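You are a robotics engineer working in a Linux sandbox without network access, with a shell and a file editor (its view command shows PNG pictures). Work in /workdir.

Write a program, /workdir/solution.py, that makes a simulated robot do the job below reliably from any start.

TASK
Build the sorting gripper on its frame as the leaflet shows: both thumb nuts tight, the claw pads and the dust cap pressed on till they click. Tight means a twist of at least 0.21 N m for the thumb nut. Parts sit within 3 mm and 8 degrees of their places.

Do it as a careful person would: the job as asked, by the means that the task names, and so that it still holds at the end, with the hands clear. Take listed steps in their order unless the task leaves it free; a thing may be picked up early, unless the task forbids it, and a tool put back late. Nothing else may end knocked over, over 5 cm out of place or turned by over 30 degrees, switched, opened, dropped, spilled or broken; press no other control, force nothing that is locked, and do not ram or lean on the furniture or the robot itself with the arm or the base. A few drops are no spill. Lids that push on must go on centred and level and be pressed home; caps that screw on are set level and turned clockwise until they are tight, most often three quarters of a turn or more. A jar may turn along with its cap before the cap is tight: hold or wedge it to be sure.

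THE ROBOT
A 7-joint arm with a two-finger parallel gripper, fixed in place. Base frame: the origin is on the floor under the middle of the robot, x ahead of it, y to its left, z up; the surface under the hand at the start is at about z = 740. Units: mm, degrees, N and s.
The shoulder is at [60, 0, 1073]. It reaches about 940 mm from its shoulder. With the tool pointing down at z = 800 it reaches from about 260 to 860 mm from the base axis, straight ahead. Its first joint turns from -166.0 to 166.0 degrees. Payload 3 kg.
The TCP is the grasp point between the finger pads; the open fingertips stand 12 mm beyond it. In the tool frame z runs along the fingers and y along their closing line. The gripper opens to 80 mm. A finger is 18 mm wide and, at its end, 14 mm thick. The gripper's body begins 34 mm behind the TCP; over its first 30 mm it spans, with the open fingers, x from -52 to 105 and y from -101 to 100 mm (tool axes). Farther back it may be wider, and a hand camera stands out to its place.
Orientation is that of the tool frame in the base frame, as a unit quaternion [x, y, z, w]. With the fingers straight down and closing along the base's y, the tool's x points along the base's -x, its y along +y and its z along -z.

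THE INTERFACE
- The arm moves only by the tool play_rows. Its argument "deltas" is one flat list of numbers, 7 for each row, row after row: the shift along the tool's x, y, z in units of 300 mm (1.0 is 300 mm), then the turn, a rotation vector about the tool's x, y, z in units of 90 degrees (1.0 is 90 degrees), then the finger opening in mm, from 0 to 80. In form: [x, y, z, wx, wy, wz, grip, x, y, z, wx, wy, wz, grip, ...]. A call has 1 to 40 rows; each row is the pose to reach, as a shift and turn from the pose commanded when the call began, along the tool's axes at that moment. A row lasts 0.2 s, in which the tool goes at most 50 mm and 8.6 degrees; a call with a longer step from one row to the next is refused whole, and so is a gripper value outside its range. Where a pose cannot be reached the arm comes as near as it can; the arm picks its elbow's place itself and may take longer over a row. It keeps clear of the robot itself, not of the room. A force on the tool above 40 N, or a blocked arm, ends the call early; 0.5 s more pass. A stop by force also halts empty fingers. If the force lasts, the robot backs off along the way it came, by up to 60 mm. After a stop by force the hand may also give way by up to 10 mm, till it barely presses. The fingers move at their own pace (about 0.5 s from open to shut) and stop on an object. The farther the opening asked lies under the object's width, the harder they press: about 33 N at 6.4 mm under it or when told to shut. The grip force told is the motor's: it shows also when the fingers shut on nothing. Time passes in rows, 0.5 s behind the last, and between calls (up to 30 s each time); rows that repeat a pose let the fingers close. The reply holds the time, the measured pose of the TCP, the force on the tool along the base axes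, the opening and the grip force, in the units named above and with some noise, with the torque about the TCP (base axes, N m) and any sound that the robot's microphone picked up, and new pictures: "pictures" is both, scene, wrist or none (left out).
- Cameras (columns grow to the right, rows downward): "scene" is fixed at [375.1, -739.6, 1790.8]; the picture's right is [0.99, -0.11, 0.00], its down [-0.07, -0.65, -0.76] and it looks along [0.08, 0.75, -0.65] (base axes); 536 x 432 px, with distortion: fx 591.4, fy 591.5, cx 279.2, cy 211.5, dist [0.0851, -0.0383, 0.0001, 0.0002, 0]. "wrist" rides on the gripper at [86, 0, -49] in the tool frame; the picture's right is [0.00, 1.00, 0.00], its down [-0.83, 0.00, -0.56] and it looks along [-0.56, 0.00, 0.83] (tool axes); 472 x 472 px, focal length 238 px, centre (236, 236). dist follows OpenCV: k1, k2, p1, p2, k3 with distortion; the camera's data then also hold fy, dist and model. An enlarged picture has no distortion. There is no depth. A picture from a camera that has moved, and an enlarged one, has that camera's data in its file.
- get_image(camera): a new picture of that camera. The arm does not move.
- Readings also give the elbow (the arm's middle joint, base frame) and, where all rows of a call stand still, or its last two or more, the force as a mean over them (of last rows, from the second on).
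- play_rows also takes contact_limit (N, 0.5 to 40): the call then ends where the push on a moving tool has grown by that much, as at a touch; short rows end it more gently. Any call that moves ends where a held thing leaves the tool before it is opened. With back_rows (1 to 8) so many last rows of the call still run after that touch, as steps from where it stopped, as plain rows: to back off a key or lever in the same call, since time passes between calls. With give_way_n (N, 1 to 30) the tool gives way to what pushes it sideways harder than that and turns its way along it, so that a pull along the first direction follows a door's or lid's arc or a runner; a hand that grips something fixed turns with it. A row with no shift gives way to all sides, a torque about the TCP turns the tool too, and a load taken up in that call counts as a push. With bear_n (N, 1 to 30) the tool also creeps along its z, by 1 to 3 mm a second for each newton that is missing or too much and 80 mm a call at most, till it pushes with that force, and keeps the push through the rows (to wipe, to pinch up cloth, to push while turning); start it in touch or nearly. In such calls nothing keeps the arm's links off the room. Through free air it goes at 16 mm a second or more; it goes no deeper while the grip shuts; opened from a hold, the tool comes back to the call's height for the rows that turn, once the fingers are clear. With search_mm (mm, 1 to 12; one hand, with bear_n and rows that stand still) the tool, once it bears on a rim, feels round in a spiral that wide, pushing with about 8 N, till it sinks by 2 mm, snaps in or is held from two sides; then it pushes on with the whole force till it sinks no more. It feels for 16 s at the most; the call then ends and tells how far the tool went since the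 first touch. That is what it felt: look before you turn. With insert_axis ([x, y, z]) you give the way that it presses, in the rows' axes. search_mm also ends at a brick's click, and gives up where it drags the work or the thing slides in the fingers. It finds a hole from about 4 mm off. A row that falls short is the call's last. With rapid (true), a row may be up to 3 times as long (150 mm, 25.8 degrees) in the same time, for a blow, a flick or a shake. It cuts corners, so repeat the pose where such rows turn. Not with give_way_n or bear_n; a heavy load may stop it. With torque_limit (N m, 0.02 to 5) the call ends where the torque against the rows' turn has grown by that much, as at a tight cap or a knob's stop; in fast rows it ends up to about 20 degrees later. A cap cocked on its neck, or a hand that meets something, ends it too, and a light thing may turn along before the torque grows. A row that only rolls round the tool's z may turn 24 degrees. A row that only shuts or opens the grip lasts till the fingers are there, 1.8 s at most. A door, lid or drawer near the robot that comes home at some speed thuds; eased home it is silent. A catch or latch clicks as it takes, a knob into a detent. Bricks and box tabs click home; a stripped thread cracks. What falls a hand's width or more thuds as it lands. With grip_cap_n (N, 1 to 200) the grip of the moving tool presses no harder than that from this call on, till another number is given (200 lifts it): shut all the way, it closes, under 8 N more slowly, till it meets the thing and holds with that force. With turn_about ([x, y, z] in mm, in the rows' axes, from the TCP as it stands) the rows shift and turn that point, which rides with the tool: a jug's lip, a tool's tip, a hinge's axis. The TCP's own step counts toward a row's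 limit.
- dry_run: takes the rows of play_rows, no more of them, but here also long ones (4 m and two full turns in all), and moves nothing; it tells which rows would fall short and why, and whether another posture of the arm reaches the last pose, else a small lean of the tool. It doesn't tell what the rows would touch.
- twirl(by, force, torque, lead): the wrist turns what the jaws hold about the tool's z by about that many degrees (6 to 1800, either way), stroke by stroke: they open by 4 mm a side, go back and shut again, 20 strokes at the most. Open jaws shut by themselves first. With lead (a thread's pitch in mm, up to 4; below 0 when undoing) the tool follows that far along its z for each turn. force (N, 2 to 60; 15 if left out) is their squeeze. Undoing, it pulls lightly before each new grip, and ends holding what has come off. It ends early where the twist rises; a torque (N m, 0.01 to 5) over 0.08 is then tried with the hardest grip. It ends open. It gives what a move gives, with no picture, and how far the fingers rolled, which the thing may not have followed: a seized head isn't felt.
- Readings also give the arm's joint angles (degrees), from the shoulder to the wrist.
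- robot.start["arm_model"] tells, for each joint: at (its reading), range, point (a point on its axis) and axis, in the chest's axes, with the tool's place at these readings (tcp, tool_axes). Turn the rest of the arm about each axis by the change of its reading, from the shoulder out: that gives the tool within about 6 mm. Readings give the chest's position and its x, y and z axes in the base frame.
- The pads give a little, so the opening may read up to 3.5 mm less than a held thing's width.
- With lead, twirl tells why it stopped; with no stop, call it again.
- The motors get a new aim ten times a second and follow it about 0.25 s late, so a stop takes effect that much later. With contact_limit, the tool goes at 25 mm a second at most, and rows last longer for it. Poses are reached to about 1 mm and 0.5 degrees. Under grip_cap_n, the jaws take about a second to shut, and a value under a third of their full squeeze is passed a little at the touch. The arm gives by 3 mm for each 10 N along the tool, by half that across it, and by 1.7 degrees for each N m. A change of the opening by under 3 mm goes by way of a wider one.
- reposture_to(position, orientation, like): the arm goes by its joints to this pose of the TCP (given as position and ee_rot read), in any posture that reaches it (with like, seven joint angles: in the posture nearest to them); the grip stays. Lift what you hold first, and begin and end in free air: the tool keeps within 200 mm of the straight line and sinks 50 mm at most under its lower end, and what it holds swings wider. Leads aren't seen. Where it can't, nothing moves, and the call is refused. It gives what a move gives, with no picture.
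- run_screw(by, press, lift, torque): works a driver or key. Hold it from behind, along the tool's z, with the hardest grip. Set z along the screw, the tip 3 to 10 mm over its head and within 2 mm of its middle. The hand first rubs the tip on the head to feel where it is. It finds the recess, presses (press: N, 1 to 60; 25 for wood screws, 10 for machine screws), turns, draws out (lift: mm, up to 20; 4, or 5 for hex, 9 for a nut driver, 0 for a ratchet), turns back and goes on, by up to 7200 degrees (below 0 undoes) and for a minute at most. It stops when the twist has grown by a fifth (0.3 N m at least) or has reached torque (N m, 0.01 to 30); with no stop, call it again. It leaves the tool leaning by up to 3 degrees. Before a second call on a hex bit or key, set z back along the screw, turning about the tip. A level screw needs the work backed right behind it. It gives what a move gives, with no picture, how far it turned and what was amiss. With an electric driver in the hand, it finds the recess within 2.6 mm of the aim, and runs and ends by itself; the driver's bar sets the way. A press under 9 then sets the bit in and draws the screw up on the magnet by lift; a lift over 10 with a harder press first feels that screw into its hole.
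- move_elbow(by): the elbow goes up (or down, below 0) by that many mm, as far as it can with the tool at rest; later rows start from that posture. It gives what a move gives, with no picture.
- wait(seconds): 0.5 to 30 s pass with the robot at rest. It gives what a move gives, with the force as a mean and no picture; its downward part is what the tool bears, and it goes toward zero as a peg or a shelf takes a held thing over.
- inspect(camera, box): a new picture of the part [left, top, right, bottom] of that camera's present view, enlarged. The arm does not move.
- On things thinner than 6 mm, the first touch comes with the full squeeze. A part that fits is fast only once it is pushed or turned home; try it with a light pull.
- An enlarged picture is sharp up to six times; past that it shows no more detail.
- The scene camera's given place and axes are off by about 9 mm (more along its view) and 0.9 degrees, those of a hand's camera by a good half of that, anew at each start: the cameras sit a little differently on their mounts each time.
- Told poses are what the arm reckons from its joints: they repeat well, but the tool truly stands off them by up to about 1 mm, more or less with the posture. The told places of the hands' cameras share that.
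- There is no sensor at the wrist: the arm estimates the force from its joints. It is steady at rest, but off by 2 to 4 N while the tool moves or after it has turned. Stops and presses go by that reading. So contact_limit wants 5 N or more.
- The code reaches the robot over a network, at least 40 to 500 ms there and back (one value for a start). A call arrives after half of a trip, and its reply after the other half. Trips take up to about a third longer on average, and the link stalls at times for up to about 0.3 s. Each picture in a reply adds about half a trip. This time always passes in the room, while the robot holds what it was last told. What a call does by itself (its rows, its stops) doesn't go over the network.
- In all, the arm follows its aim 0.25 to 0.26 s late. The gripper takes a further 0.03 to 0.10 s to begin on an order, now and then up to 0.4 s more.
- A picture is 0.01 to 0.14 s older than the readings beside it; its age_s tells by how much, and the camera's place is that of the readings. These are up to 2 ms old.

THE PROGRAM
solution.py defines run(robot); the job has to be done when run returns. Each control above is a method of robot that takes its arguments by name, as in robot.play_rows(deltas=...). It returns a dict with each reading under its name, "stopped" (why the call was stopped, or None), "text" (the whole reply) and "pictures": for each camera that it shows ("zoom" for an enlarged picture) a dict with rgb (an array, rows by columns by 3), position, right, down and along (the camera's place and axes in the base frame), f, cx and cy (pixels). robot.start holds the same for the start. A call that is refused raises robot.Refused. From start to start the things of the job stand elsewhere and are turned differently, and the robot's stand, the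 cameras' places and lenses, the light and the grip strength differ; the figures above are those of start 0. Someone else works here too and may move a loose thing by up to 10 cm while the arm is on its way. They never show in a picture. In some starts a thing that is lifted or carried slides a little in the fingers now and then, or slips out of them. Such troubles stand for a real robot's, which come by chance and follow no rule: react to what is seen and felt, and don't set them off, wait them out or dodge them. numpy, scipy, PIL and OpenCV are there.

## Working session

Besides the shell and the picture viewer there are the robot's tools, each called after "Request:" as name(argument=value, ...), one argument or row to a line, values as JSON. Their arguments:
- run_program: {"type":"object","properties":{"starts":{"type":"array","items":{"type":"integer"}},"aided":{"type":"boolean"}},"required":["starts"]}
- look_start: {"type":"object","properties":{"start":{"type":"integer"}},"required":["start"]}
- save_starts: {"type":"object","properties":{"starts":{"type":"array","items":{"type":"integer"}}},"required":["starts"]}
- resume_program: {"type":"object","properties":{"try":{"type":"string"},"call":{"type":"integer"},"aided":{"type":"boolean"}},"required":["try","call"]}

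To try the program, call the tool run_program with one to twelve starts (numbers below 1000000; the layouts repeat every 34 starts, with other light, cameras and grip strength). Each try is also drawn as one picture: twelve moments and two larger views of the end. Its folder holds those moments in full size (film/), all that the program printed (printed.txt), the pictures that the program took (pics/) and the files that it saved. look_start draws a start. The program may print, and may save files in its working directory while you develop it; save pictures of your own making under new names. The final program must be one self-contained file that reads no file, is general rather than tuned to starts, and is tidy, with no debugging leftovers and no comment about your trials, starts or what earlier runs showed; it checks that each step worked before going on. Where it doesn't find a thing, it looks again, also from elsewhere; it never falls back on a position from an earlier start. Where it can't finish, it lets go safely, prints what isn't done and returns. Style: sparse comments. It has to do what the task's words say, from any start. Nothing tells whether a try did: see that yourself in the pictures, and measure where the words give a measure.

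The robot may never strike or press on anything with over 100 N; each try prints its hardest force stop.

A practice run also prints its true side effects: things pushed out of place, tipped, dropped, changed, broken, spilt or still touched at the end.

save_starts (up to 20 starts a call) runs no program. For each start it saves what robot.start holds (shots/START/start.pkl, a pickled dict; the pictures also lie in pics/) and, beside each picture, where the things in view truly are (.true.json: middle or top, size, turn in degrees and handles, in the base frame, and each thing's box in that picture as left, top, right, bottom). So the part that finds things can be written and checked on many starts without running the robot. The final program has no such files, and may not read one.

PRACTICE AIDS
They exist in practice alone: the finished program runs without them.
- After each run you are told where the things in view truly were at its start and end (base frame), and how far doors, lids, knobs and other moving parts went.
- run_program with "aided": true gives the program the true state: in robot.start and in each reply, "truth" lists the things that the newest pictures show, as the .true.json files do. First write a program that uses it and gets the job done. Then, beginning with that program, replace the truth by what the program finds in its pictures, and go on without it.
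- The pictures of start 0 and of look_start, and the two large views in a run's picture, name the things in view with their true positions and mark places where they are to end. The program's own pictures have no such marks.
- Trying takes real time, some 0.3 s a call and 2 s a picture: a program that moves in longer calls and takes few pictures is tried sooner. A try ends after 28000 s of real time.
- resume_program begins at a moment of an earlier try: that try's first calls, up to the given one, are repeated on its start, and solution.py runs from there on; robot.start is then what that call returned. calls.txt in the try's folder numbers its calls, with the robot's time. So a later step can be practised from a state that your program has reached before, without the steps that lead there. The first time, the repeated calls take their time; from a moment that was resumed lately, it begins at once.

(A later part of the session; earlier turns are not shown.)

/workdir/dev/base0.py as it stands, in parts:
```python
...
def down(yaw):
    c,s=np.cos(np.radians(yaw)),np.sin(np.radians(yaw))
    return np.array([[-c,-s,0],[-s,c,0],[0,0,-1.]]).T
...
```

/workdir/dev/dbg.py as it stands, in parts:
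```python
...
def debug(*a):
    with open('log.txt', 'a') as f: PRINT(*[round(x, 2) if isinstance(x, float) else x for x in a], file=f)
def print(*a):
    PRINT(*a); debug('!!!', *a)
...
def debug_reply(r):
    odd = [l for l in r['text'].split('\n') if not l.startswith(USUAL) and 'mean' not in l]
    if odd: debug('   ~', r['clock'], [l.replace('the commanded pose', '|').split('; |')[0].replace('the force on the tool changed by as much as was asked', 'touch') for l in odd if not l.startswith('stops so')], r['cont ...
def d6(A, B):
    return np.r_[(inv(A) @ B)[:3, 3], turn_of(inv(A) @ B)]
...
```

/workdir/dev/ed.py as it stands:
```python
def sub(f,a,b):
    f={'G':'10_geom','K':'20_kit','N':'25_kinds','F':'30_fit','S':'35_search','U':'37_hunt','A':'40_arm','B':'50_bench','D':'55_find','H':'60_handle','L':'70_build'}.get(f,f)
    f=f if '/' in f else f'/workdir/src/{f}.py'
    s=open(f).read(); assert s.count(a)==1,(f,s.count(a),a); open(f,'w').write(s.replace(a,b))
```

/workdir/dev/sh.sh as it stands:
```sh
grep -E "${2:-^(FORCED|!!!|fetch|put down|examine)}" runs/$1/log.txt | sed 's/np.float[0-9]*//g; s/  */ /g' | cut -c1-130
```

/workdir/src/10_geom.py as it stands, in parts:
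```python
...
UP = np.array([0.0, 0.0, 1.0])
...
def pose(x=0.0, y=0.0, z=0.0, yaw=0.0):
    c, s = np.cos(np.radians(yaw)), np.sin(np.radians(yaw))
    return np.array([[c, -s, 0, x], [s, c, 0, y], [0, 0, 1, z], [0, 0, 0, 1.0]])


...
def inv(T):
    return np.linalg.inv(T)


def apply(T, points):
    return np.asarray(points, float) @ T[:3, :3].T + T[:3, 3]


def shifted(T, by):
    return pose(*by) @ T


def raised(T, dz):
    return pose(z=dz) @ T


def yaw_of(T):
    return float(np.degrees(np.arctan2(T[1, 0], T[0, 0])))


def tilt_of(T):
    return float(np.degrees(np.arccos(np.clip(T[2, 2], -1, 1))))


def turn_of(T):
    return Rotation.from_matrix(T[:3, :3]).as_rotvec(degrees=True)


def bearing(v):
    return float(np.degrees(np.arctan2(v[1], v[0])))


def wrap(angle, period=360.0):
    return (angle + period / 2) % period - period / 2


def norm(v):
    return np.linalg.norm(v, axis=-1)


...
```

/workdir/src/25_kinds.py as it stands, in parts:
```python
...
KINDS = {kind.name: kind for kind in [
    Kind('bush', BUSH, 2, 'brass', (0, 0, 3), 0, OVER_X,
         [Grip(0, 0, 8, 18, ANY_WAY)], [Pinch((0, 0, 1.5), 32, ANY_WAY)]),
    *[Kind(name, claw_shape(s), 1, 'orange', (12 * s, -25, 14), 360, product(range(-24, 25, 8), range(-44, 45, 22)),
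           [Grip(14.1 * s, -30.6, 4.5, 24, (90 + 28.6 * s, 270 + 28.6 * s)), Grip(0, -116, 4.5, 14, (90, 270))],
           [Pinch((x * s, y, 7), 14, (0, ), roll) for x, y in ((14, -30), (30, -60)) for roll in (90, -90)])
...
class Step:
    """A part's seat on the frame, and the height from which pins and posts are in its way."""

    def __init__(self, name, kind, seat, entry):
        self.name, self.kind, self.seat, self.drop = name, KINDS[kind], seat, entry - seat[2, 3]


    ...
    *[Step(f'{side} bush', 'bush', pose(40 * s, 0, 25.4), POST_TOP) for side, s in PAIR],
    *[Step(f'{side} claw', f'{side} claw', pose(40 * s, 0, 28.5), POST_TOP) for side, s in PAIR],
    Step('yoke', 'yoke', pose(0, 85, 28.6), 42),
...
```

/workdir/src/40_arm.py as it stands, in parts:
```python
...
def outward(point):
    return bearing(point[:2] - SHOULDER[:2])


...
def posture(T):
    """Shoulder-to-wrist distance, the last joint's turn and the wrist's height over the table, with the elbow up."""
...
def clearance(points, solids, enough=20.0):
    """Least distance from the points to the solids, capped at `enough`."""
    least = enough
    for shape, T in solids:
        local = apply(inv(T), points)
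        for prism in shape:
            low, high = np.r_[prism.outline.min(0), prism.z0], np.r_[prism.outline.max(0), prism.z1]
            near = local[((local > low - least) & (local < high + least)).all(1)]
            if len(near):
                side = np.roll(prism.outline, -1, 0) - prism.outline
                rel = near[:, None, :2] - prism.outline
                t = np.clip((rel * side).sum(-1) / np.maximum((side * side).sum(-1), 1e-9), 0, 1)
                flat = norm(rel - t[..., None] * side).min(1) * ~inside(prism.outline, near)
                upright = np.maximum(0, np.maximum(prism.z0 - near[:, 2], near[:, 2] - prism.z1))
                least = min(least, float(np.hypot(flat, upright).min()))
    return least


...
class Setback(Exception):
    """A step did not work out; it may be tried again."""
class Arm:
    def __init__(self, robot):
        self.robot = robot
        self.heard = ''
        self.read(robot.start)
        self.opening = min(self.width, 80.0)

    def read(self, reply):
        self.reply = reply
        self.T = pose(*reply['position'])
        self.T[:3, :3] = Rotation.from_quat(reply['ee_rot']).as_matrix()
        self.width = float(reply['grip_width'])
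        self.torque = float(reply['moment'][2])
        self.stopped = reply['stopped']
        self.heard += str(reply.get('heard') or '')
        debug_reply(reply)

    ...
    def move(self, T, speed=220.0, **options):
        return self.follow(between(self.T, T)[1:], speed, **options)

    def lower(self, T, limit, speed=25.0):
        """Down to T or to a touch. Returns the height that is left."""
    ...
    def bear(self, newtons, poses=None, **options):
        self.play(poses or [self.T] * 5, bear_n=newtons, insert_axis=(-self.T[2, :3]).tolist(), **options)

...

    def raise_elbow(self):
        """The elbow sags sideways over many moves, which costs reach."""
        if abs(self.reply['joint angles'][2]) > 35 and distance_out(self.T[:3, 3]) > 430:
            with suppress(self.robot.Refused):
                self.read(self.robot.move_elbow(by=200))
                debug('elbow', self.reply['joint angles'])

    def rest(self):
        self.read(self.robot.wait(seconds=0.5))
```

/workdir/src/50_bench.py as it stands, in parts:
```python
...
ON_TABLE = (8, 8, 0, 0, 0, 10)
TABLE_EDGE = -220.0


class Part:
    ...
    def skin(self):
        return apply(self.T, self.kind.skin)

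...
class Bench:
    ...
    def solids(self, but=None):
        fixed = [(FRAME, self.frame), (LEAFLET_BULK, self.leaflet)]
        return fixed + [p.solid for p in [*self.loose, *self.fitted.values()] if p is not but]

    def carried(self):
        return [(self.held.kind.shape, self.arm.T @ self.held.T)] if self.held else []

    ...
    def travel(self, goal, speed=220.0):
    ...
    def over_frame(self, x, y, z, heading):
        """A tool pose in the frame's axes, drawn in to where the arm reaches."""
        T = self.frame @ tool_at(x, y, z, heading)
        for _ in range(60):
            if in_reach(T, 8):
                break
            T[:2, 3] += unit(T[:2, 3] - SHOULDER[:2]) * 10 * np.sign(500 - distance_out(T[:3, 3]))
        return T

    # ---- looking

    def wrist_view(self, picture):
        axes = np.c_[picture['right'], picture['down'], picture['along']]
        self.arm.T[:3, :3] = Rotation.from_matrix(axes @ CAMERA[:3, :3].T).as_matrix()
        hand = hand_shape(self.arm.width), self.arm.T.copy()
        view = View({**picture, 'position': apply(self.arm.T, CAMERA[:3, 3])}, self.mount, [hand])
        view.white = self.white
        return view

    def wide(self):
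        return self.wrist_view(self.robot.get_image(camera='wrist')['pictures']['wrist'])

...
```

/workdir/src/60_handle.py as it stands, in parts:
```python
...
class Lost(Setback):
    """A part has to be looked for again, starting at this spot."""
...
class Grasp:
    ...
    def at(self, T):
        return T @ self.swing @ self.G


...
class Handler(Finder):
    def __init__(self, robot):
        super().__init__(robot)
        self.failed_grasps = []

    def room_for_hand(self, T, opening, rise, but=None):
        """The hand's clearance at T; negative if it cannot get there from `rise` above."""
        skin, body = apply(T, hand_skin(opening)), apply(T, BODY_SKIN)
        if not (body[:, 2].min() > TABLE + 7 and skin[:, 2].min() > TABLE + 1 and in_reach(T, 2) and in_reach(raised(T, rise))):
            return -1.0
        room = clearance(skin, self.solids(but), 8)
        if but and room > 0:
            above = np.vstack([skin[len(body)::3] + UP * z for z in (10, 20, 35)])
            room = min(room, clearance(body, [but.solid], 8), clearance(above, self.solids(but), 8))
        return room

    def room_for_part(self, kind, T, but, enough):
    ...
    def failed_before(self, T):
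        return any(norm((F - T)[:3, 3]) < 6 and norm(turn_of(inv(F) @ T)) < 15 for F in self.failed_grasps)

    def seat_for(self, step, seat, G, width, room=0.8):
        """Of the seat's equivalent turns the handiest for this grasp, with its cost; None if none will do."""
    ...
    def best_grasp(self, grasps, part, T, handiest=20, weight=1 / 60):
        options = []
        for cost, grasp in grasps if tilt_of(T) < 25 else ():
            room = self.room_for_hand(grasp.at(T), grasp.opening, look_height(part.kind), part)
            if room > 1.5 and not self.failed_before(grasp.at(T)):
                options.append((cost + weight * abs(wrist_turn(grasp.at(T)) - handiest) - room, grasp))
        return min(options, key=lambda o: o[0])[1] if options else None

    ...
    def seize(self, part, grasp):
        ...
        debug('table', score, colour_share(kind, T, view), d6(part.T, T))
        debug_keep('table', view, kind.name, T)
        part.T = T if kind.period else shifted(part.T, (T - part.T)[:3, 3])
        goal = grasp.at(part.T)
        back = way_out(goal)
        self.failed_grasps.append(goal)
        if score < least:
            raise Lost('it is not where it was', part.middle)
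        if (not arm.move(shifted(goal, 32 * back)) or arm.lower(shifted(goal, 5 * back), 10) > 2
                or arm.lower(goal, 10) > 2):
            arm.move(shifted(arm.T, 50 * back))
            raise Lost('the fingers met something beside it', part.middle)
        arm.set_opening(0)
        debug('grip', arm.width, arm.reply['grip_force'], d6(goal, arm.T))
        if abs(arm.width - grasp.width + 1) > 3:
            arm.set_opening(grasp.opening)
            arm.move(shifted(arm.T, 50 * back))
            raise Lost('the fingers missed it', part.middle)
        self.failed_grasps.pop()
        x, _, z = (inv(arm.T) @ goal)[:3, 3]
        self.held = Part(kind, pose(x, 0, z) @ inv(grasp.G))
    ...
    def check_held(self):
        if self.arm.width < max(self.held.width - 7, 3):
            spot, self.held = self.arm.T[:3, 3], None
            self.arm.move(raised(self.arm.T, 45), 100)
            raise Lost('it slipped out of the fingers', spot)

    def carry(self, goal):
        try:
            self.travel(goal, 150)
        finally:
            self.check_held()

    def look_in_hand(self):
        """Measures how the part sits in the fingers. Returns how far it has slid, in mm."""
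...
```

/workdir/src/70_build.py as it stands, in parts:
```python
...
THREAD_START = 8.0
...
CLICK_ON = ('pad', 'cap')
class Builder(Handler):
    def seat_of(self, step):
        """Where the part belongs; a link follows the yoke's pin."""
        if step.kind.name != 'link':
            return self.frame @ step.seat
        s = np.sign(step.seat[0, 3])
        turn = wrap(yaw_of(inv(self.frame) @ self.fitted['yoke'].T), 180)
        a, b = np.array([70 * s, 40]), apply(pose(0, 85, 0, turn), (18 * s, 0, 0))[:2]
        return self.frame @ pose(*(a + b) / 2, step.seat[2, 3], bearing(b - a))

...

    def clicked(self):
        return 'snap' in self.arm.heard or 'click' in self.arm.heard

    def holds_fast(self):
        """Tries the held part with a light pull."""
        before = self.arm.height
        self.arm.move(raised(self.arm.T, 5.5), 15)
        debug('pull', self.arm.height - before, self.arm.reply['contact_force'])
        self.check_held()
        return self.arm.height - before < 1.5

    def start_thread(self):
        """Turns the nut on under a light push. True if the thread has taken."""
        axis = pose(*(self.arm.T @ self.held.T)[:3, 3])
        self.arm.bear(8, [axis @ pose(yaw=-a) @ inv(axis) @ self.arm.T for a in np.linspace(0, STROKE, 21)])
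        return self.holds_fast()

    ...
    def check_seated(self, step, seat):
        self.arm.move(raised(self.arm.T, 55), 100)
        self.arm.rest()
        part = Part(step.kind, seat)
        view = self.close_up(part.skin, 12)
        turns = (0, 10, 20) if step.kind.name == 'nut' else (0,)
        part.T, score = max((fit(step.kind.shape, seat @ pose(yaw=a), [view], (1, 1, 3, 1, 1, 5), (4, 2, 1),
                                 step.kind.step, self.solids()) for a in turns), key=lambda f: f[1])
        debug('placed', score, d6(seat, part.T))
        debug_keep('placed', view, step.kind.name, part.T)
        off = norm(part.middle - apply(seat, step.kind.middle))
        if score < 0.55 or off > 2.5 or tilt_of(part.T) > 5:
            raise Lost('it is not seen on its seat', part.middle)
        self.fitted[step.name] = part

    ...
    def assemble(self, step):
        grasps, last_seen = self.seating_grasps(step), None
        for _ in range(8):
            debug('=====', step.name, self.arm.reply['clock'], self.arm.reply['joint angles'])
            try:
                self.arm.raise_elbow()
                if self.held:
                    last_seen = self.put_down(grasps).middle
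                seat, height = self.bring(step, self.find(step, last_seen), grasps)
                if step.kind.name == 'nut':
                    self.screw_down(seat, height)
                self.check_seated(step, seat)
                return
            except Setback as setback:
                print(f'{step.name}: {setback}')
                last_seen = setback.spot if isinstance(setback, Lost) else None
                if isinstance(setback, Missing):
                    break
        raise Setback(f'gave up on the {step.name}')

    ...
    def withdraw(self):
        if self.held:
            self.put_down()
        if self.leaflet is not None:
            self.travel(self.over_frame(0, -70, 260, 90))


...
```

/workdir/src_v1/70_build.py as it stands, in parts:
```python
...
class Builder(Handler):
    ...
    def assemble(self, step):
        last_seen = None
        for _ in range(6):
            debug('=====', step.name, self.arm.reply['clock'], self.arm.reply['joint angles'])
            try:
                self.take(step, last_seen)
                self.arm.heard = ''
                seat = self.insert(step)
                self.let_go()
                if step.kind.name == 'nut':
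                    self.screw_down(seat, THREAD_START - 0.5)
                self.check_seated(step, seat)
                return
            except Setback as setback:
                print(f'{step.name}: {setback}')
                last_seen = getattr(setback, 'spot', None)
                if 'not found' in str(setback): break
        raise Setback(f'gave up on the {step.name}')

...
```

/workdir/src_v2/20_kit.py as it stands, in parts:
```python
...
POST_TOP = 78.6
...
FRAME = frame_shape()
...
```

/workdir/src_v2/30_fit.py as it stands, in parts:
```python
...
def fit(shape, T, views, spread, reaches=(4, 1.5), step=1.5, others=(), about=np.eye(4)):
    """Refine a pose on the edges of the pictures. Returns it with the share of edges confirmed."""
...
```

Request:
run_program(
  starts=[32,24,2,7,19,27],
  aided=true,
)

```text
start 32: the program ran to its end; ended at 2164 s after 1010 calls; force stops 0; side effects: none; picture: runs/023_start32/film.png
truly, at the start (base frame, mm): flanged bush middle [533.0, 348.0, 749.0], turned -176.0 degrees; left claw middle [386.0, 373.0, 755.0], turned -93.0 degrees; drive link middle [231.0, -73.0, 745.0], turned -114.0 degrees; post spacer middle [236.0, 551.0, 749.0], turned -73.0 degrees; flanged bush middle [488.0, 58.0, 749.0], turned -35.0 degrees; right claw middle [423.0, -22.0, 755.0], turned -90.0 degrees; drive link middle [622.0, -105.0, 745.0], turned -27.0 degrees; post spacer middle [230.0, 604.0, 749.0], turned 146.0 degrees; drive yoke middle [311.0, -147.0, 755.0], turned 149.0 degrees; cover plate middle [576.0, 531.0, 754.0], turned 165.0 degrees; claw pad middle [538.0, -153.0, 749.0], turned 161.0 degrees; thumb nut middle [283.0, -278.0, 748.0], turned 33.0 degrees; claw pad middle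 [582.0, -223.0, 749.0], turned 22.0 degrees; dust cap middle [248.0, 10.0, 748.0], turned -169.0 degrees
truly, at the end (base frame, mm): left claw middle [344.0, 252.0, 784.0], turned -90.0 degrees; right claw middle [344.0, 148.0, 784.0], turned -89.0 degrees; drive link middle [467.0, 244.0, 788.0], turned -49.0 degrees; post spacer middle [405.0, 160.0, 792.0], turned 57.0 degrees; cover plate middle [458.0, 200.0, 815.0], turned -90.0 degrees; claw pad middle [276.0, 241.0, 780.0], turned 90.0 degrees; thumb nut middle [405.0, 160.0, 815.0], turned -180.0 degrees; claw pad middle [277.0, 159.0, 780.0], turned 90.0 degrees; thumb nut middle [405.0, 240.0, 815.0], turned -1.0 degrees; dust cap middle [567.0, 200.0, 815.0], turned 102.0 degrees
right claw: the fingers missed it
yoke: the fingers met something beside it
yoke: the fingers met something beside it
yoke: the fingers met something beside it
yoke: the fingers met something beside it
yoke: the fingers met something beside it
yoke: it slipped out of the fingers
yoke: it slipped out of the fingers
left nut: it slipped out of the fingers
right nut: it slipped out of the fingers
cap: it slipped out of the fingers
left pad: it slipped out of the fingers
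right pad: it slipped out of the fingers
The gripper is built.

start 24: the program ran to its end; ended at 1578 s after 853 calls; force stops 0; side effects: none; picture: runs/023_start24/film.png
truly, at the start (base frame, mm): flanged bush middle [826.0, 379.0, 749.0], turned -114.0 degrees; left claw middle [653.0, 331.0, 755.0], turned 103.0 degrees; drive link middle [803.0, -305.0, 745.0], turned 123.0 degrees; post spacer middle [533.0, 596.0, 749.0], turned 161.0 degrees; flanged bush middle [591.0, -120.0, 749.0], turned 6.0 degrees; right claw middle [587.0, -47.0, 755.0], turned -95.0 degrees; drive link middle [752.0, -85.0, 745.0], turned 91.0 degrees; post spacer middle [617.0, 427.0, 749.0], turned 103.0 degrees; drive yoke middle [611.0, -232.0, 755.0], turned -17.0 degrees; cover plate middle [764.0, 528.0, 754.0], turned -126.0 degrees; claw pad middle [531.0, -169.0, 749.0], turned -174.0 degrees; thumb nut middle [616.0, -397.0, 748.0], turned -103.0 degrees; claw pad middle [520.0, -338.0, 749.0], turned -56.0 degrees; thumb nut middle [803.0, -61.0, 748.0], turned 100.0 degrees; dust cap middle [697.0, -230.0, 748.0], turned -10.0 degrees
truly, at the end (base frame, mm): left claw middle [595.0, 202.0, 784.0], turned -90.0 degrees; drive link middle [717.0, 106.0, 788.0], turned -131.0 degrees; right claw middle [594.0, 99.0, 784.0], turned -90.0 degrees; drive link middle [718.0, 193.0, 788.0], turned -50.0 degrees; post spacer middle [655.0, 189.0, 792.0], turned 36.0 degrees; drive yoke middle [739.0, 149.0, 784.0], turned -91.0 degrees; cover plate middle [708.0, 150.0, 815.0], turned -90.0 degrees; claw pad middle [527.0, 191.0, 780.0], turned -90.0 degrees; thumb nut middle [655.0, 110.0, 815.0], turned 31.0 degrees; claw pad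 middle [526.0, 110.0, 780.0], turned -90.0 degrees; thumb nut middle [655.0, 190.0, 815.0], turned 151.0 degrees; dust cap middle [817.0, 150.0, 815.0], turned -32.0 degrees; leaflet middle [976.0, 177.0, 873.0], turned -92.0 degrees
yoke: it slipped out of the fingers
right link: it slipped out of the fingers
right link: it is not where it was
cover: it slipped out of the fingers
left nut: it slipped out of the fingers
left nut: the fingers met something beside it
left nut: the fingers met something beside it
cap: it slipped out of the fingers
left pad: it slipped out of the fingers
The gripper is built.

start 2: the program ran to its end; ended at 1149 s after 632 calls; force stops 0; side effects: none; picture: runs/023_start2/film.png
truly, at the start (base frame, mm): flanged bush middle [775.0, 303.0, 749.0], turned 88.0 degrees; left claw middle [582.0, 316.0, 755.0], turned -83.0 degrees; drive link middle [794.0, -115.0, 745.0], turned -162.0 degrees; post spacer middle [576.0, 405.0, 749.0], turned -111.0 degrees; flanged bush middle [745.0, -35.0, 749.0], turned 97.0 degrees; right claw middle [591.0, -49.0, 755.0], turned -97.0 degrees; drive link middle [623.0, -276.0, 745.0], turned -100.0 degrees; post spacer middle [526.0, 516.0, 749.0], turned -46.0 degrees; drive yoke middle [645.0, -190.0, 755.0], turned 20.0 degrees; cover plate middle [705.0, 603.0, 754.0], turned -46.0 degrees; claw pad middle [766.0, -313.0, 749.0], turned 69.0 degrees; thumb nut middle [770.0, -211.0, 748.0], turned -77.0 degrees; claw pad middle [838.0, -43.0, 749.0], turned -174.0 degrees; thumb nut middle [474.0, -180.0, 748.0], turned 38.0 degrees; dust cap middle [609.0, -138.0, 748.0], turned -103.0 degrees
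truly, at the end (base frame, mm): left claw middle [594.0, 202.0, 784.0], turned -90.0 degrees; right claw middle [594.0, 98.0, 784.0], turned -90.0 degrees; drive link middle [717.0, 105.0, 788.0], turned -131.0 degrees; cover plate middle [708.0, 149.0, 815.0], turned -90.0 degrees; claw pad middle [527.0, 109.0, 780.0], turned 90.0 degrees; thumb nut middle [655.0, 110.0, 815.0], turned 31.0 degrees; claw pad middle [526.0, 191.0, 780.0], turned 89.0 degrees; thumb nut middle [655.0, 190.0, 815.0], turned -150.0 degrees; dust cap middle [817.0, 150.0, 815.0], turned -105.0 degrees
left link: it slipped out of the fingers
right link: it slipped out of the fingers
left nut: it slipped out of the fingers
left pad: it slipped out of the fingers
The gripper is built.

start 7: the program ran to its end; ended at 1383 s after 673 calls; force stops 0; side effects: none; picture: runs/023_start7/film.png
truly, at the start (base frame, mm): flanged bush middle [689.0, 336.0, 749.0], turned -4.0 degrees; left claw middle [524.0, 316.0, 755.0], turned -85.0 degrees; drive link middle [496.0, -281.0, 745.0], turned -21.0 degrees; post spacer middle [404.0, 487.0, 749.0], turned -101.0 degrees; flanged bush middle [462.0, -157.0, 749.0], turned -127.0 degrees; right claw middle [469.0, -25.0, 755.0], turned -91.0 degrees; drive link middle [776.0, -353.0, 745.0], turned -125.0 degrees; post spacer middle [747.0, 275.0, 749.0], turned -115.0 degrees; drive yoke middle [823.0, -124.0, 755.0], turned -123.0 degrees; cover plate middle [662.0, 475.0, 754.0], turned 88.0 degrees; claw pad middle [608.0, -156.0, 749.0], turned -21.0 degrees; thumb nut middle [751.0, -132.0, 748.0], turned 26.0 degrees; claw pad middle [402.0, -293.0, 749.0], turned 127.0 degrees; thumb nut middle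 [558.0, -97.0, 748.0], turned 105.0 degrees; dust cap middle [445.0, -105.0, 748.0], turned -55.0 degrees
truly, at the end (base frame, mm): left claw middle [495.0, 201.0, 784.0], turned -90.0 degrees; right claw middle [495.0, 98.0, 784.0], turned -90.0 degrees; drive link middle [618.0, 106.0, 788.0], turned -131.0 degrees; cover plate middle [608.0, 150.0, 815.0], turned -90.0 degrees; claw pad middle [427.0, 190.0, 780.0], turned -90.0 degrees; thumb nut middle [555.0, 110.0, 815.0], turned 121.0 degrees; claw pad middle [427.0, 109.0, 780.0], turned 89.0 degrees; thumb nut middle [555.0, 190.0, 815.0], turned -58.0 degrees; dust cap middle [717.0, 150.0, 815.0], turned -58.0 degrees; leaflet middle [888.0, 225.0, 873.0], turned -91.0 degrees
right bush: it slipped out of the fingers
left claw: it slipped out of the fingers
cover: it slipped out of the fingers
cover: it slipped out of the fingers
left nut: it slipped out of the fingers
left pad: it is not where it was
left pad: it slipped out of the fingers
The gripper is built.

start 19: the program ran to its end; ended at 1785 s after 822 calls; force stops 1, the hardest at 40 N; side effects: none; picture: runs/023_start19/film.png
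truly, at the start (base frame, mm): flanged bush middle [583.0, 481.0, 749.0], turned -137.0 degrees; left claw middle [315.0, 710.0, 755.0], turned -46.0 degrees; drive link middle [756.0, 339.0, 745.0], turned -11.0 degrees; post spacer middle [5.0, 645.0, 749.0], turned -157.0 degrees; flanged bush middle [327.0, 294.0, 749.0], turned -67.0 degrees; right claw middle [460.0, 380.0, 755.0], turned -43.0 degrees; drive link middle [521.0, 189.0, 745.0], turned -108.0 degrees; post spacer middle [125.0, 489.0, 749.0], turned 48.0 degrees; drive yoke middle [649.0, 357.0, 755.0], turned 116.0 degrees; cover plate middle [226.0, 837.0, 754.0], turned -145.0 degrees; claw pad middle [488.0, 297.0, 749.0], turned -110.0 degrees; thumb nut middle [558.0, 133.0, 748.0], turned -123.0 degrees; claw pad middle [390.0, 225.0, 749.0], turned 30.0 degrees; thumb nut middle [582.0, 259.0, 748.0], turned -165.0 degrees; dust cap middle [746.0, 145.0, 748.0], turned 161.0 degrees
truly, at the end (base frame, mm): left claw middle [278.0, 492.0, 784.0], turned -45.0 degrees; right claw middle [352.0, 419.0, 784.0], turned -45.0 degrees; drive link middle [370.0, 573.0, 788.0], turned 176.0 degrees; cover plate middle [395.0, 536.0, 815.0], turned -45.0 degrees; claw pad middle [296.0, 379.0, 780.0], turned 134.0 degrees; thumb nut middle [385.0, 470.0, 815.0], turned -20.0 degrees; claw pad middle [238.0, 436.0, 780.0], turned -45.0 degrees; thumb nut middle [329.0, 527.0, 815.0], turned -79.0 degrees; dust cap middle [472.0, 613.0, 815.0], turned 171.0 degrees; leaflet middle [633.0, 657.0, 873.0], turned -45.0 degrees
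right bush: it slipped out of the fingers
left claw: it is not seen on its seat
left link: it slipped out of the fingers
right link: it slipped out of the fingers
right link: it slipped out of the fingers
cover: it slipped out of the fingers
left pad: it slipped out of the fingers
right pad: it slipped out of the fingers
The gripper is built.

start 27: the program ran to its end; ended at 1397 s after 713 calls; force stops 0; side effects: none; picture: runs/023_start27/film.png
truly, at the start (base frame, mm): flanged bush middle [757.0, 529.0, 749.0], turned -141.0 degrees; left claw middle [590.0, 375.0, 755.0], turned -93.0 degrees; drive link middle [568.0, -141.0, 745.0], turned -179.0 degrees; post spacer middle [448.0, 529.0, 749.0], turned 77.0 degrees; flanged bush middle [809.0, 41.0, 749.0], turned -175.0 degrees; right claw middle [551.0, 3.0, 755.0], turned -84.0 degrees; drive link middle [566.0, -334.0, 745.0], turned 35.0 degrees; post spacer middle [427.0, 451.0, 749.0], turned 50.0 degrees; drive yoke middle [583.0, -227.0, 755.0], turned -24.0 degrees; cover plate middle [604.0, 516.0, 754.0], turned 173.0 degrees; claw pad middle [780.0, -45.0, 749.0], turned 83.0 degrees; thumb nut middle [658.0, -206.0, 748.0], turned 108.0 degrees; claw pad middle [738.0, -106.0, 749.0], turned -153.0 degrees; thumb nut middle [754.0, 69.0, 748.0], turned -105.0 degrees; dust cap middle [445.0, -70.0, 748.0], turned -157.0 degrees
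truly, at the end (base frame, mm): left claw middle [544.0, 251.0, 784.0], turned -90.0 degrees; drive link middle [667.0, 244.0, 788.0], turned 131.0 degrees; right claw middle [544.0, 148.0, 784.0], turned -90.0 degrees; cover plate middle [657.0, 201.0, 815.0], turned -90.0 degrees; claw pad middle [477.0, 240.0, 780.0], turned 90.0 degrees; thumb nut middle [605.0, 160.0, 815.0], turned -93.0 degrees; claw pad middle [477.0, 159.0, 780.0], turned -91.0 degrees; thumb nut middle [605.0, 240.0, 815.0], turned -92.0 degrees; dust cap middle [767.0, 200.0, 815.0], turned -168.0 degrees
right claw: it is not seen on its seat
left link: it slipped out of the fingers
left spacer: it slipped out of the fingers
right spacer: it slipped out of the fingers
right spacer: it slipped out of the fingers
left nut: the fingers met something beside it
right nut: it slipped out of the fingers
The gripper is built.
```

```bash
cd /workdir; f(){ grep -B$3 "$2" runs/$1/log.txt | sed 's/np.float[0-9]*//g; s/  */ /g' | cut -c1-200 | head -${4:-30}; echo; }; f 023_start32 "missed it" 7;  f 023_start32 "met something" 5 24; f 023_start19 "not seen on" 10; f 023_start27 "not seen on" 8;  f 023_start27 "met some" 6; grep -h "^elbow" runs/023*/log.txt | head; grep -n "40 N\|above\|blocked" runs/023_start19/log.txt | cut -c1-250
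```

```text
hand 0.85 [ 0.07 0.15 0.32 -0.09 -0.23 -0.26] 23.4
frame 0.82 [-0.61 -0.05 0.37 0. 0. 0.01]
in [-0.07 0.42 0.09 0.02 0.21 -0.24]
placed 0.81 [-0.21 0.03 -0.24 -0.15 -0.4 0. ]
===== right claw 187.0 [86.0, 7.3, -44.0, 154.9, 15.5, 20.9, 56.1]
table 0.86 0.98 [ 0.74 0.24 0. 0. 0. -0. ]
grip 0.0 26.1 [-0.06 -0.1 -0.2 -0.44 -0.11 0. ]
!!! right claw: the fingers missed it

placed 0.87 [-0.49 -0.44 0.9 0.25 4.49 0.27]
===== yoke 319.8 [69.9, -3.1, -47.0, 165.5, -7.7, 17.4, 0.9]
table 0.85 1.0 [0.33 0.6 0. 0. 0. 0.05]
 ~ 325.9 ['out of reach, approached as far as the arm can: row 2 (row 2: joint 4 at its end (1 is at the shoulder); short by 12.0 mm and 0.0 degrees)'] [-1.8, -0.8, -0.5]
 ~ 326.9 ["out of reach, approached as far as the arm can: row 1 (row 1: the arm would meet the robot's body; short by 4.0 mm and 0.0 degrees)"] [-0.1, 0.2, 0.2]
!!! yoke: the fingers met something beside it
--
locate [((7.4), 0.73, 2)]
examine [((7.72), 0.77, 0), ((7.72), 0.77, 0)] [347.3 -95.22 14.55]
table 0.74 1.0 [ 0.13 -0.54 0. 0. 0. 0.11]
 ~ 420.3 ['out of reach, approached as far as the arm can: row 2 (row 2: joint 4 at its end (1 is at the shoulder); short by 12.0 mm and 0.0 degrees)'] [6.3, 2.2, 3.6]
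 ~ 421.3 ["out of reach, approached as far as the arm can: row 1 (row 1: the arm would meet the robot's body; short by 4.0 mm and 0.0 degrees)"] [-1.1, -0.5, 0.6]
!!! yoke: the fingers met something beside it
--
fetch 0.0 [ 0. 0. -0.] [0. 0. 0.] 24 291.27
table 0.78 1.0 [ 0.62 -0.1 0. 0. 0. -0.04]
 ~ 509.2 ['out of reach, approached as far as the arm can: row 2 (row 2: joint 4 at its end (1 is at the shoulder); short by 12.0 mm and 0.0 degrees)'] [-2.7, -1.4, -2.8]
 ~ 510.2 ["out of reach, approached as far as the arm can: row 1 (row 1: the arm would meet the robot's body; short by 5.0 mm and 0.0 degrees)"] [-0.3, -0.1, 0.0]
 ~ 511.2 ['out of reach, approached as far as the arm can: row 1 (row 1: joint 4 at its end (1 is at the shoulder); short by 5.0 mm and 0.0 degrees)'] [-0.9, -0.1, -0.7]
!!! yoke: the fingers met something beside it
--
examine [((7.62), 0.74, 0), ((7.62), 0.75, 0)] [346.94 -95.36 14.48]
fetch 0.0 [ 0. 0. -0.] [0. 0. 0.] 24 290.96
table 0.8 1.0 [-0.64 0.02 0. 0. 0. -0.14]

hand 0.86 [-0.2 0.29 0.55 -0.19 0.14 -0.28] 23.4
frame 0.79 [-0.12 -0.1 -0.11 0. 0. 0.01]
 ~ 277.3 ['stopped in row 18: touch'] [1.8, -1.6, 0.5]
 ~ 278.7 ['stopped in row 3: touch'] [-0.5, 0.1, 1.1]
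in [ -1.03 -0.16 -14.36 0. -0.41 0.47]
 ~ 287.7 ['the tool went since the first touch: [-1.0, 1.4, -12.7]', 'stopped in row 5: it sank and bears again, or is held from two sides'] [-3.7, -1.7, 1.1]
search [-0.27 2.07 -1.77 2.59 1.81 2.07]
 ~ 305.9 ['the tool went since the first touch: [-0.2, 1.2, -0.3]'] [-1.0, -1.6, 6.9]
search [-0.71 3.61 -1.37 4.05 3.75 2.29]
placed 0.38 [-2.33 -1.91 3.95 -2.35 -0.38 -1.32]
!!! left claw: it is not seen on its seat

placed 0.78 [ 0.17 0.01 1.16 -0.1 -4.08 -0.23]
===== right claw 210.2 [52.8, 27.8, -25.9, 121.5, 20.6, 35.0, 40.8]
table 0.82 0.98 [0.19 1.11 0. 0. 0. 0.02]
grip 23.4 42.4 [ 0.06 0.63 0. 0.14 -0.08 0.06]
hand 0.79 [-0.04 -0.14 0.27 -0.25 0.11 0.22] 23.4
frame 0.72 [ 0.01 -0.29 0.28 0. 0. -0.06]
in [-0.42 0.85 0.15 -0.22 -0. -0.13]
placed 0.81 [-0.77 -0.54 1.82 0.35 6.25 0.37]
!!! right claw: it is not seen on its seat

hand 0.76 [-0.29 -0.09 0.42 -0.07 -0.14 -0.18] 16.0
frame 0.78 [ 0.59 -0.09 0.35 0. 0. 0.02]
in [-0.15 0.02 0.37 -0.42 -0.25 -0.09]
placed 0.76 [ 0.24 -0.16 -0.52 0.12 -0.12 0.13]
===== left nut 911.7 [9.5, 28.2, 9.6, 109.9, -7.0, 42.7, -157.1]
table 0.87 1.0 [-0.3 -1.14 0. 0. 0. -1.38]
!!! left nut: the fingers met something beside it

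elbow [40.5, 40.9, 3.3, 102.1, -19.6, 85.3, -12.3]
elbow [65.0, 41.4, -24.0, 126.6, -5.8, -21.2, -151.4]
elbow [40.3, 26.3, -23.2, 123.3, 18.0, 33.5, 3.7]
elbow [47.8, 26.3, -31.0, 122.8, 22.4, 36.5, 0.3]
elbow [122.8, -11.9, -116.7, 149.5, -24.2, 27.5, 8.9]
elbow [151.1, -15.3, -130.4, 142.7, -24.6, 29.3, 40.8]
elbow [34.9, 18.7, -24.2, 145.9, 24.8, 18.3, -116.9]
elbow [69.6, 17.3, -41.2, 141.6, 25.7, 27.4, 6.6]
elbow [12.2, 24.0, -18.3, 135.7, 19.0, 22.4, -10.4]
elbow [43.7, 6.7, -21.0, 152.1, 15.8, 17.6, -41.7]
260:   ~ 1776.5 ['the tool went since the first touch: [0.9, -1.5, -12.7]', 'heard: snap', 'stopped in row 5: the force on the tool passed its limit at 40 N (the readings are from after the stop)'] [0.6, -1.3, 0.7]
```

```bash
cd /workdir && python3 - <<'EOF'
import glob,re
for d in sorted(glob.glob('runs/02[03]_*')+glob.glob('runs/015*')):
    out=[];cur=''
    for l in open(d+'/log.txt'):
        if l.startswith('====='): cur=' '.join(l.split()[1:3])
        v=re.findall(r'-?\d+\.\d*',l)
        if l.startswith('placed') and 'claw' in cur: out.append(f'{cur[0]}C {v[5]}')
        if l.startswith(('in ','search')) and 'link' in cur: out.append(f'{cur[0]}L{l[0]} {v[2]}')
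    print(d[5:],' | '.join(out))
EOF
grep -B5 "met something" runs/023_start24/log.txt | sed 's/np.float[0-9]*//g; s/  */ /g' | cut -c1-200;  awk '$2>911 && $2<925' runs/023_start27/calls.txt
```

```text
015_start34 lC -1.2 | rC 2.84 | lLi 0.34 | rLi -0.22
015_start36 lC -2.14 | rC 1.61 | lLi 0.03 | rLi 0.02
015_start37 lC -0.26
015_start39 lC -1.79 | rC 1.49 | lLi 0.22 | rLi -0.05
015_start56 lC -0.19 | rC 2.04 | lLi -0.01 | rLi 0.68
015_start58 lC -1.95 | rC 1.39 | lLi -0.09 | rLi 0.17
020_start11 lC -2.41 | rC 3.38 | lLi 0.13 | rLi 0.35
020_start24 lC -2.9 | rC 0.96
020_start31 lC -2.33 | rC 4.49 | lLi 0.36 | rLi 0.01
020_start32 lC -2.09 | rC 3.19 | lLi -0.24 | rLi -0.93
023_start19 lC -0.38 | lC -2.42 | rC 4.64 | lLi -0.1 | rLi -13.31 | rLs 0.39
023_start2 lC -2.62 | rC 1.29 | lLi -0.02 | rLi 0.25
023_start24 lC -2.9 | rC 3.6 | lLi 0.06 | rLi -2.32 | rLs 1.19
023_start27 lC -4.08 | rC 6.25 | rC 3.31 | lLi -0.21 | rLi -0.22
023_start32 lC -0.4 | rC 4.49 | lLi -0.06 | rLi -13.33 | rLs 1.18
023_start7 lC -1.75 | rC 2.14 | lLi 0.24 | rLi 0.14
fetch 0.0 [ 0. 10. -0.] [0. 0. 0.] 31 634.56
table 0.95 0.17 [-0.73 -0.1 0. 0. 0. -0.18]
grip 30.8 21.3 [ 0.38 -0.15 -0.46 -0.03 -0.02 0.29]
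put down 0.0 0.0 10.0 [556.14 -74.89 224.14]
table 0.8 1.0 [ 1.29 -0.15 0. 0. 0. 0.51]
!!! left nut: the fingers met something beside it
===== left nut 957.1 [-7.3, 36.2, 9.0, 108.6, -9.0, 35.9, -54.2]
survey [] 4
locate [((6.23), 0.78, 1)]
examine [((6.6), 0.77, 1), ((6.6), 0.77, 1)] [132.76 34.72 7.51]
table 0.86 1.0 [-0.11 -0.47 0. 0. 0. 0.45]
!!! left nut: the fingers met something beside it
473 911.7 s wait
474 911.8 s inspect
475 916.5 s play_rows
476 917.6 s wait
477 917.8 s inspect
478 919.2 s play_rows
479 921.0 s play_rows
480 922.4 s play_rows
```

```bash
cd /workdir && python3 - <<'EOF'
import glob,re
for d in sorted(glob.glob('runs/02[03]_*')+glob.glob('runs/015*')):
    out=[];cur=''
    for l in open(d+'/log.txt'):
        if l.startswith('====='): cur=' '.join(l.split()[1:3])
        v=re.findall(r'-?\d+\.\d*',l)
        if 'pad' in cur or 'cap' in cur:
            if l.startswith(('in ','search')): out.append(f'{cur[0]}{l[0]} {v[2]}')
            if 'snap' in l: out.append('SNAP')
            if l.startswith('placed'): out.append(f'z{v[3]} |')
    if out: print(d[5:],' '.join(out))
EOF
```

```text
015_start34 ci -0.97 SNAP cs 0.13 z0.04 | li -12.84 SNAP ls -0.03 z-0.34 | ri -12.69 SNAP rs 0.31 z-0.17 |
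015_start56 ci -0.88 SNAP cs 0.22 z-0.73 | li -12.55 SNAP ls 0.34 z0.15 | ri -12.79 rs -5.2 SNAP rs 0.01 z-0.61 |
015_start58 ci -1.18 SNAP cs -0.28 z-0.37 | li -12.59 SNAP ls 0.31 z-0.26 | SNAP ri 0.24 z-0.8 |
023_start19 ci -1.21 SNAP cs -0.11 z-0.33 | SNAP li 0.36 z-0.11 | ri -12.36 SNAP rs 0.74 z1.18 |
023_start2 ci -1.41 SNAP cs -0.01 z-0.03 | li -12.49 ls -5.19 ls -5.18 li -12.3 SNAP ls 0.6 z-0.62 | ri -12.44 SNAP rs 0.36 z0.22 |
023_start24 ci -1.1 SNAP cs 1.9 z-0.02 | SNAP li -0.95 z-0.57 | ri -12.63 SNAP rs 0.57 z-0.15 |
023_start27 ci -1.19 SNAP cs -0.09 z-0.44 | li -12.55 SNAP ls 0.55 z-0.64 | ri -3.96 SNAP rs 0.34 z-0.23 |
023_start32 ci -0.9 cs 0.1 cs 0.2 cs 0.5 ci -0.82 SNAP cs 0.48 z0.04 | li -12.66 ls -5.06 SNAP ls 0.24 z-0.88 | SNAP ri 0.09 z-0.74 |
023_start7 ci -0.97 SNAP cs 0.13 z-0.15 | li -4.93 SNAP ls 0.17 z0.21 | SNAP ri 0.02 z-0.7 |
```

```bash
cd /workdir && python3 - <<'EOF'
exec(open('dev/ed.py').read())
sub('A','''    """Least distance from the points to the solids, capped at `enough`."""''','''    """Least distance from the points to the solids or to the space under them, capped at `enough`."""''')
sub('A','''            low, high = np.r_[prism.outline.min(0), prism.z0], np.r_[prism.outline.max(0), prism.z1]
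''','''            low = np.r_[prism.outline.min(0), prism.z0 - 100 * (T[2, 2] > 0.9)]
            high = np.r_[prism.outline.max(0), prism.z1]
''')
sub('A',"np.maximum(prism.z0 - near[:, 2], near[:, 2] - prism.z1))","np.maximum(low[2] - near[:, 2], near[:, 2] - high[2]))")
s=open('src/40_arm.py').read(); a=s.index('    def raise_elbow'); b=s.index('    def rest(self)')
open('src/40_arm.py','w').write(s[:a]+s[b:])
sub('A','''        self.heard = ''
        self.read(robot.start)''','''        self.heard, self.fell_short = '', False
        self.read(robot.start)''')
sub('A','''        debug_reply(reply)''','''        self.fell_short |= 'out of reach' in reply['text']
        debug_reply(reply)''')
sub('B','''    # ---- looking
''','''    def straighten_arm(self):
        """Over many moves the upper arm rolls aside, which costs reach. Undoes that high above the frame."""
        if self.held or abs(self.arm.reply['joint angles'][2]) < 35:
            return
        self.travel(self.over_frame(*REST))
        reply = self.arm.reply
        like = [outward(self.arm.T[:3, 3]), *np.multiply(reply['joint angles'][1:], (1, 0, 1, 0, 1, 1)).tolist()]
        debug('straighten', reply['joint angles'])
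        with suppress(self.robot.Refused):
            self.arm.read(self.robot.reposture_to(position=reply['position'], orientation=reply['ee_rot'], like=like))
        debug('straight', self.arm.reply['joint angles'])

    # ---- looking
''')
sub('B',"TABLE_EDGE = -220.0\n","TABLE_EDGE = -220.0\nREST = (0, -70, 260, 90)\n")
sub('B',"self.travel(self.over_frame(0, -70, 260, 90))","self.travel(self.over_frame(*REST))")
sub('L',"self.travel(self.over_frame(0, -70, 260, 90))","self.travel(self.over_frame(*REST))")
sub('L',"self.arm.raise_elbow()","self.straighten_arm()")
sub('H',"            self.arm.raise_elbow()\n","")
sub('H','''        for _ in range(6):
            grasp = self.best_grasp(grasps, part, part.T)''','''        for _ in range(6):
            self.straighten_arm()
            grasp = self.best_grasp(grasps, part, part.T)''')
sub('H','''        room = clearance(skin, self.solids(but), 8)
        if but and room > 0:
            above = np.vstack([skin[len(body)::3] + UP * z for z in (10, 20, 35)])
            room = min(room, clearance(body, [but.solid], 8), clearance(above, self.solids(but), 8))
        return room
''','''        return min(clearance(skin, self.solids(but), 8), clearance(body, [but.solid] if but else [], 8))
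''')
sub('H','''        self.failed_grasps = []
''','''        self.failed_grasps, self.least_stretch, self.most_stretch = [], 0.0, np.inf
''')
sub('H','''        return any(norm((F - T)[:3, 3]) < 6 and norm(turn_of(inv(F) @ T)) < 15 for F in self.failed_grasps)
''','''        return (any(norm((F - T)[:3, 3]) < 6 and norm(turn_of(inv(F) @ T)) < 15 for F in self.failed_grasps)
                or not self.least_stretch < posture(T)[0] < self.most_stretch)

    def note_out_of_reach(self, T):
        stretch = posture(T)[0]
        if stretch < 300:
            self.least_stretch = max(self.least_stretch, stretch + 20)
        elif stretch > 690:
            self.most_stretch = min(self.most_stretch, stretch - 5)
''')
sub('H','''        if (not arm.move(shifted(goal, 32 * back)) or arm.lower(shifted(goal, 5 * back), 10) > 2
                or arm.lower(goal, 10) > 2):
            arm.move(shifted(arm.T, 50 * back))
            raise Lost('the fingers met something beside it', part.middle)
''','''        arm.fell_short = False
        if (not arm.move(shifted(goal, 32 * back)) or arm.lower(shifted(goal, 5 * back), 10) > 2
                or arm.lower(goal, 10) > 2 or norm((arm.T - goal)[:3, 3]) > 3.5):
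            if arm.fell_short:
                self.note_out_of_reach(goal)
            debug('short', d6(goal, arm.T), arm.reply['joint angles'], np.array(posture(goal)), arm.reply['contact_force'])
            arm.move(shifted(arm.T, 50 * back))
            raise Lost('the fingers did not get round it', part.middle)
''')
# seats
sub('N','''    """A part's seat on the frame, and the height from which pins and posts are in its way."""

    def __init__(self, name, kind, seat, entry):
        self.name, self.kind, self.seat, self.drop = name, KINDS[kind], seat, entry - seat[2, 3]
''','''    """A part's seat on the frame, and the heights at which it meets pins, posts or bushes on its way down."""

    def __init__(self, name, kind, seat, *entries):
        self.name, self.kind, self.seat = name, KINDS[kind], seat
        self.entries = np.subtract(entries, seat[2, 3])
        self.drop = self.entries[0]
''')
sub('N',"pose(40 * s, 0, 28.5), POST_TOP)","pose(40 * s, 0, 28.5), POST_TOP, 43)")
s=open('src/70_build.py').read(); a=s.index('    def seat_of'); b=s.index('    def clicked')
open('src/70_build.py','w').write(s[:a]+'''    def claw_for(self, step):
        return self.fitted[step.name.split()[0] + ' claw']

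    def seat_of(self, step):
        """Where the part belongs; a link follows the pins of its claw and of the yoke."""
        if step.kind.name != 'link':
            return self.frame @ step.seat
        s = np.sign(step.seat[0, 3])
        claw, yoke = inv(self.frame) @ self.claw_for(step).T, inv(self.frame) @ self.fitted['yoke'].T
        a = np.array([70 * s, 40]) + 16 * claw[:2, 2]
        b = apply(pose(0, 85, 0, wrap(yaw_of(yoke), 180)), (18 * s, 0, 0))[:2]
        return self.frame @ pose(*(a + b) / 2, step.seat[2, 3], bearing(b - a))

    def seen_from_here(self, step, seat):
        """The seat as the camera shows it from the present pose; a pad follows its claw."""
        shape, place, spread, claw = FRAME, self.frame, (1, 1, 0.5, 0, 0, 0.3), None
        if step.kind.name == 'pad':
            claw = self.claw_for(step)
            shape, place, spread = claw.kind.shape, self.frame @ pose(step.seat[0, 3], 0, 28.5), (0.7, 0.7, 0.3, 0, 0, 0.4)
        others = [p.solid for p in self.fitted.values() if p is not claw] + self.carried()
        T, score = fit(shape, place, [self.wide()], spread, (2, 1), 2, others)
        seen = T @ inv(place) @ seat
        debug('frame', score, (inv(self.frame) @ (seen - seat))[:3, 3])
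        return seen if score > 0.55 and norm((seen - seat)[:3, 3]) < (2.2 if claw else 1.6) else seat

    def insert(self, step):
        """Brings the held part over its seat and pushes it home. Returns the seat as it was aimed at."""
        arm, held = self.arm, self.held
        for _ in range(4):
            choice = self.seat_for(step, self.seat_of(step), inv(held.T), held.width, 0.2)
            if not choice:
                raise Setback('it has slid too far in the fingers')
            self.carry(raised(choice[0] @ inv(held.T), step.drop + 12))
            if self.look_in_hand() > 3:
                continue
            seat = self.seen_from_here(step, choice[0])
            goal = seat @ inv(held.T)
            for entry, above in product(step.entries, (6, 2)):
                if arm.lower(raised(goal, entry + above), 6, 20) > 2:
                    break
            self.check_held()
            if self.push_home(step, goal):
                return seat
            arm.move(raised(arm.T, goal[2, 3] + step.drop + 12 - arm.height), 50)
        raise Setback('it would not go onto its seat')

    def push_home(self, step, goal):
        """Lowers the held part to `goal`, feeling for the hole where it rests on a rim. True if it got there."""
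        arm, name = self.arm, step.kind.name
        allowed = 1.6 + THREAD_START * (name == 'nut')
        arm.heard = ''
        left = arm.lower(raised(goal, -1), 6, 12) - 1
        debug('in', d6(goal, arm.T))
        for hard in (22, 22, 30, 30):
            self.check_held()
            if self.clicked() if name in CLICK_ON else left < allowed:
                break
            arm.bear(8 if name not in CLICK_ON else 15 if left > 3 else hard, search_mm=3)
            left, before = arm.height - goal[2, 3], left
            debug('search', d6(goal, arm.T))
            if left > allowed:
                x, y, _ = ((arm.T - goal) @ self.held.T)[:3, 3]
                left = arm.lower(shifted(goal, (x, y, -1)), 6, 12) - 1
            if left > max(allowed, before - 1):
                break
        self.check_held()
        if name == 'nut':
            return left < allowed and self.start_thread()
        if name in CLICK_ON:
            return self.clicked() or (left < allowed and self.holds_fast())
        return left < allowed

'''+s[b:])
sub('L',"if score < 0.55 or off > 2.5 or tilt_of(part.T) > 5:","if score < 0.55 or off > 2.5 or tilt_of(part.T) > (7.5 if 'claw' in step.name else 5):")
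EOF
sh mk.sh; (timeout 550 python3 dev/t13.py $(seq 0 16) > /tmp/a.txt &  timeout 550 python3 dev/t13.py $(seq 17 33) > /tmp/b.txt; wait); cat /tmp/a.txt /tmp/b.txt | grep -c . ; grep -hE "FAIL|NOROUTE|FALL|LEANSEAT" /tmp/a.txt /tmp/b.txt
```

```text
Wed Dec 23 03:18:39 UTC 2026
34
32 19 ['left link r572 L0 S15 w18 c8 mv43/15', 'right link r186 L43 S-15 w18 c8 mv137/-15', 'cap r188 L28 S0 w19 c8 mv139/-0', 'LEANSEAT right pad']
```

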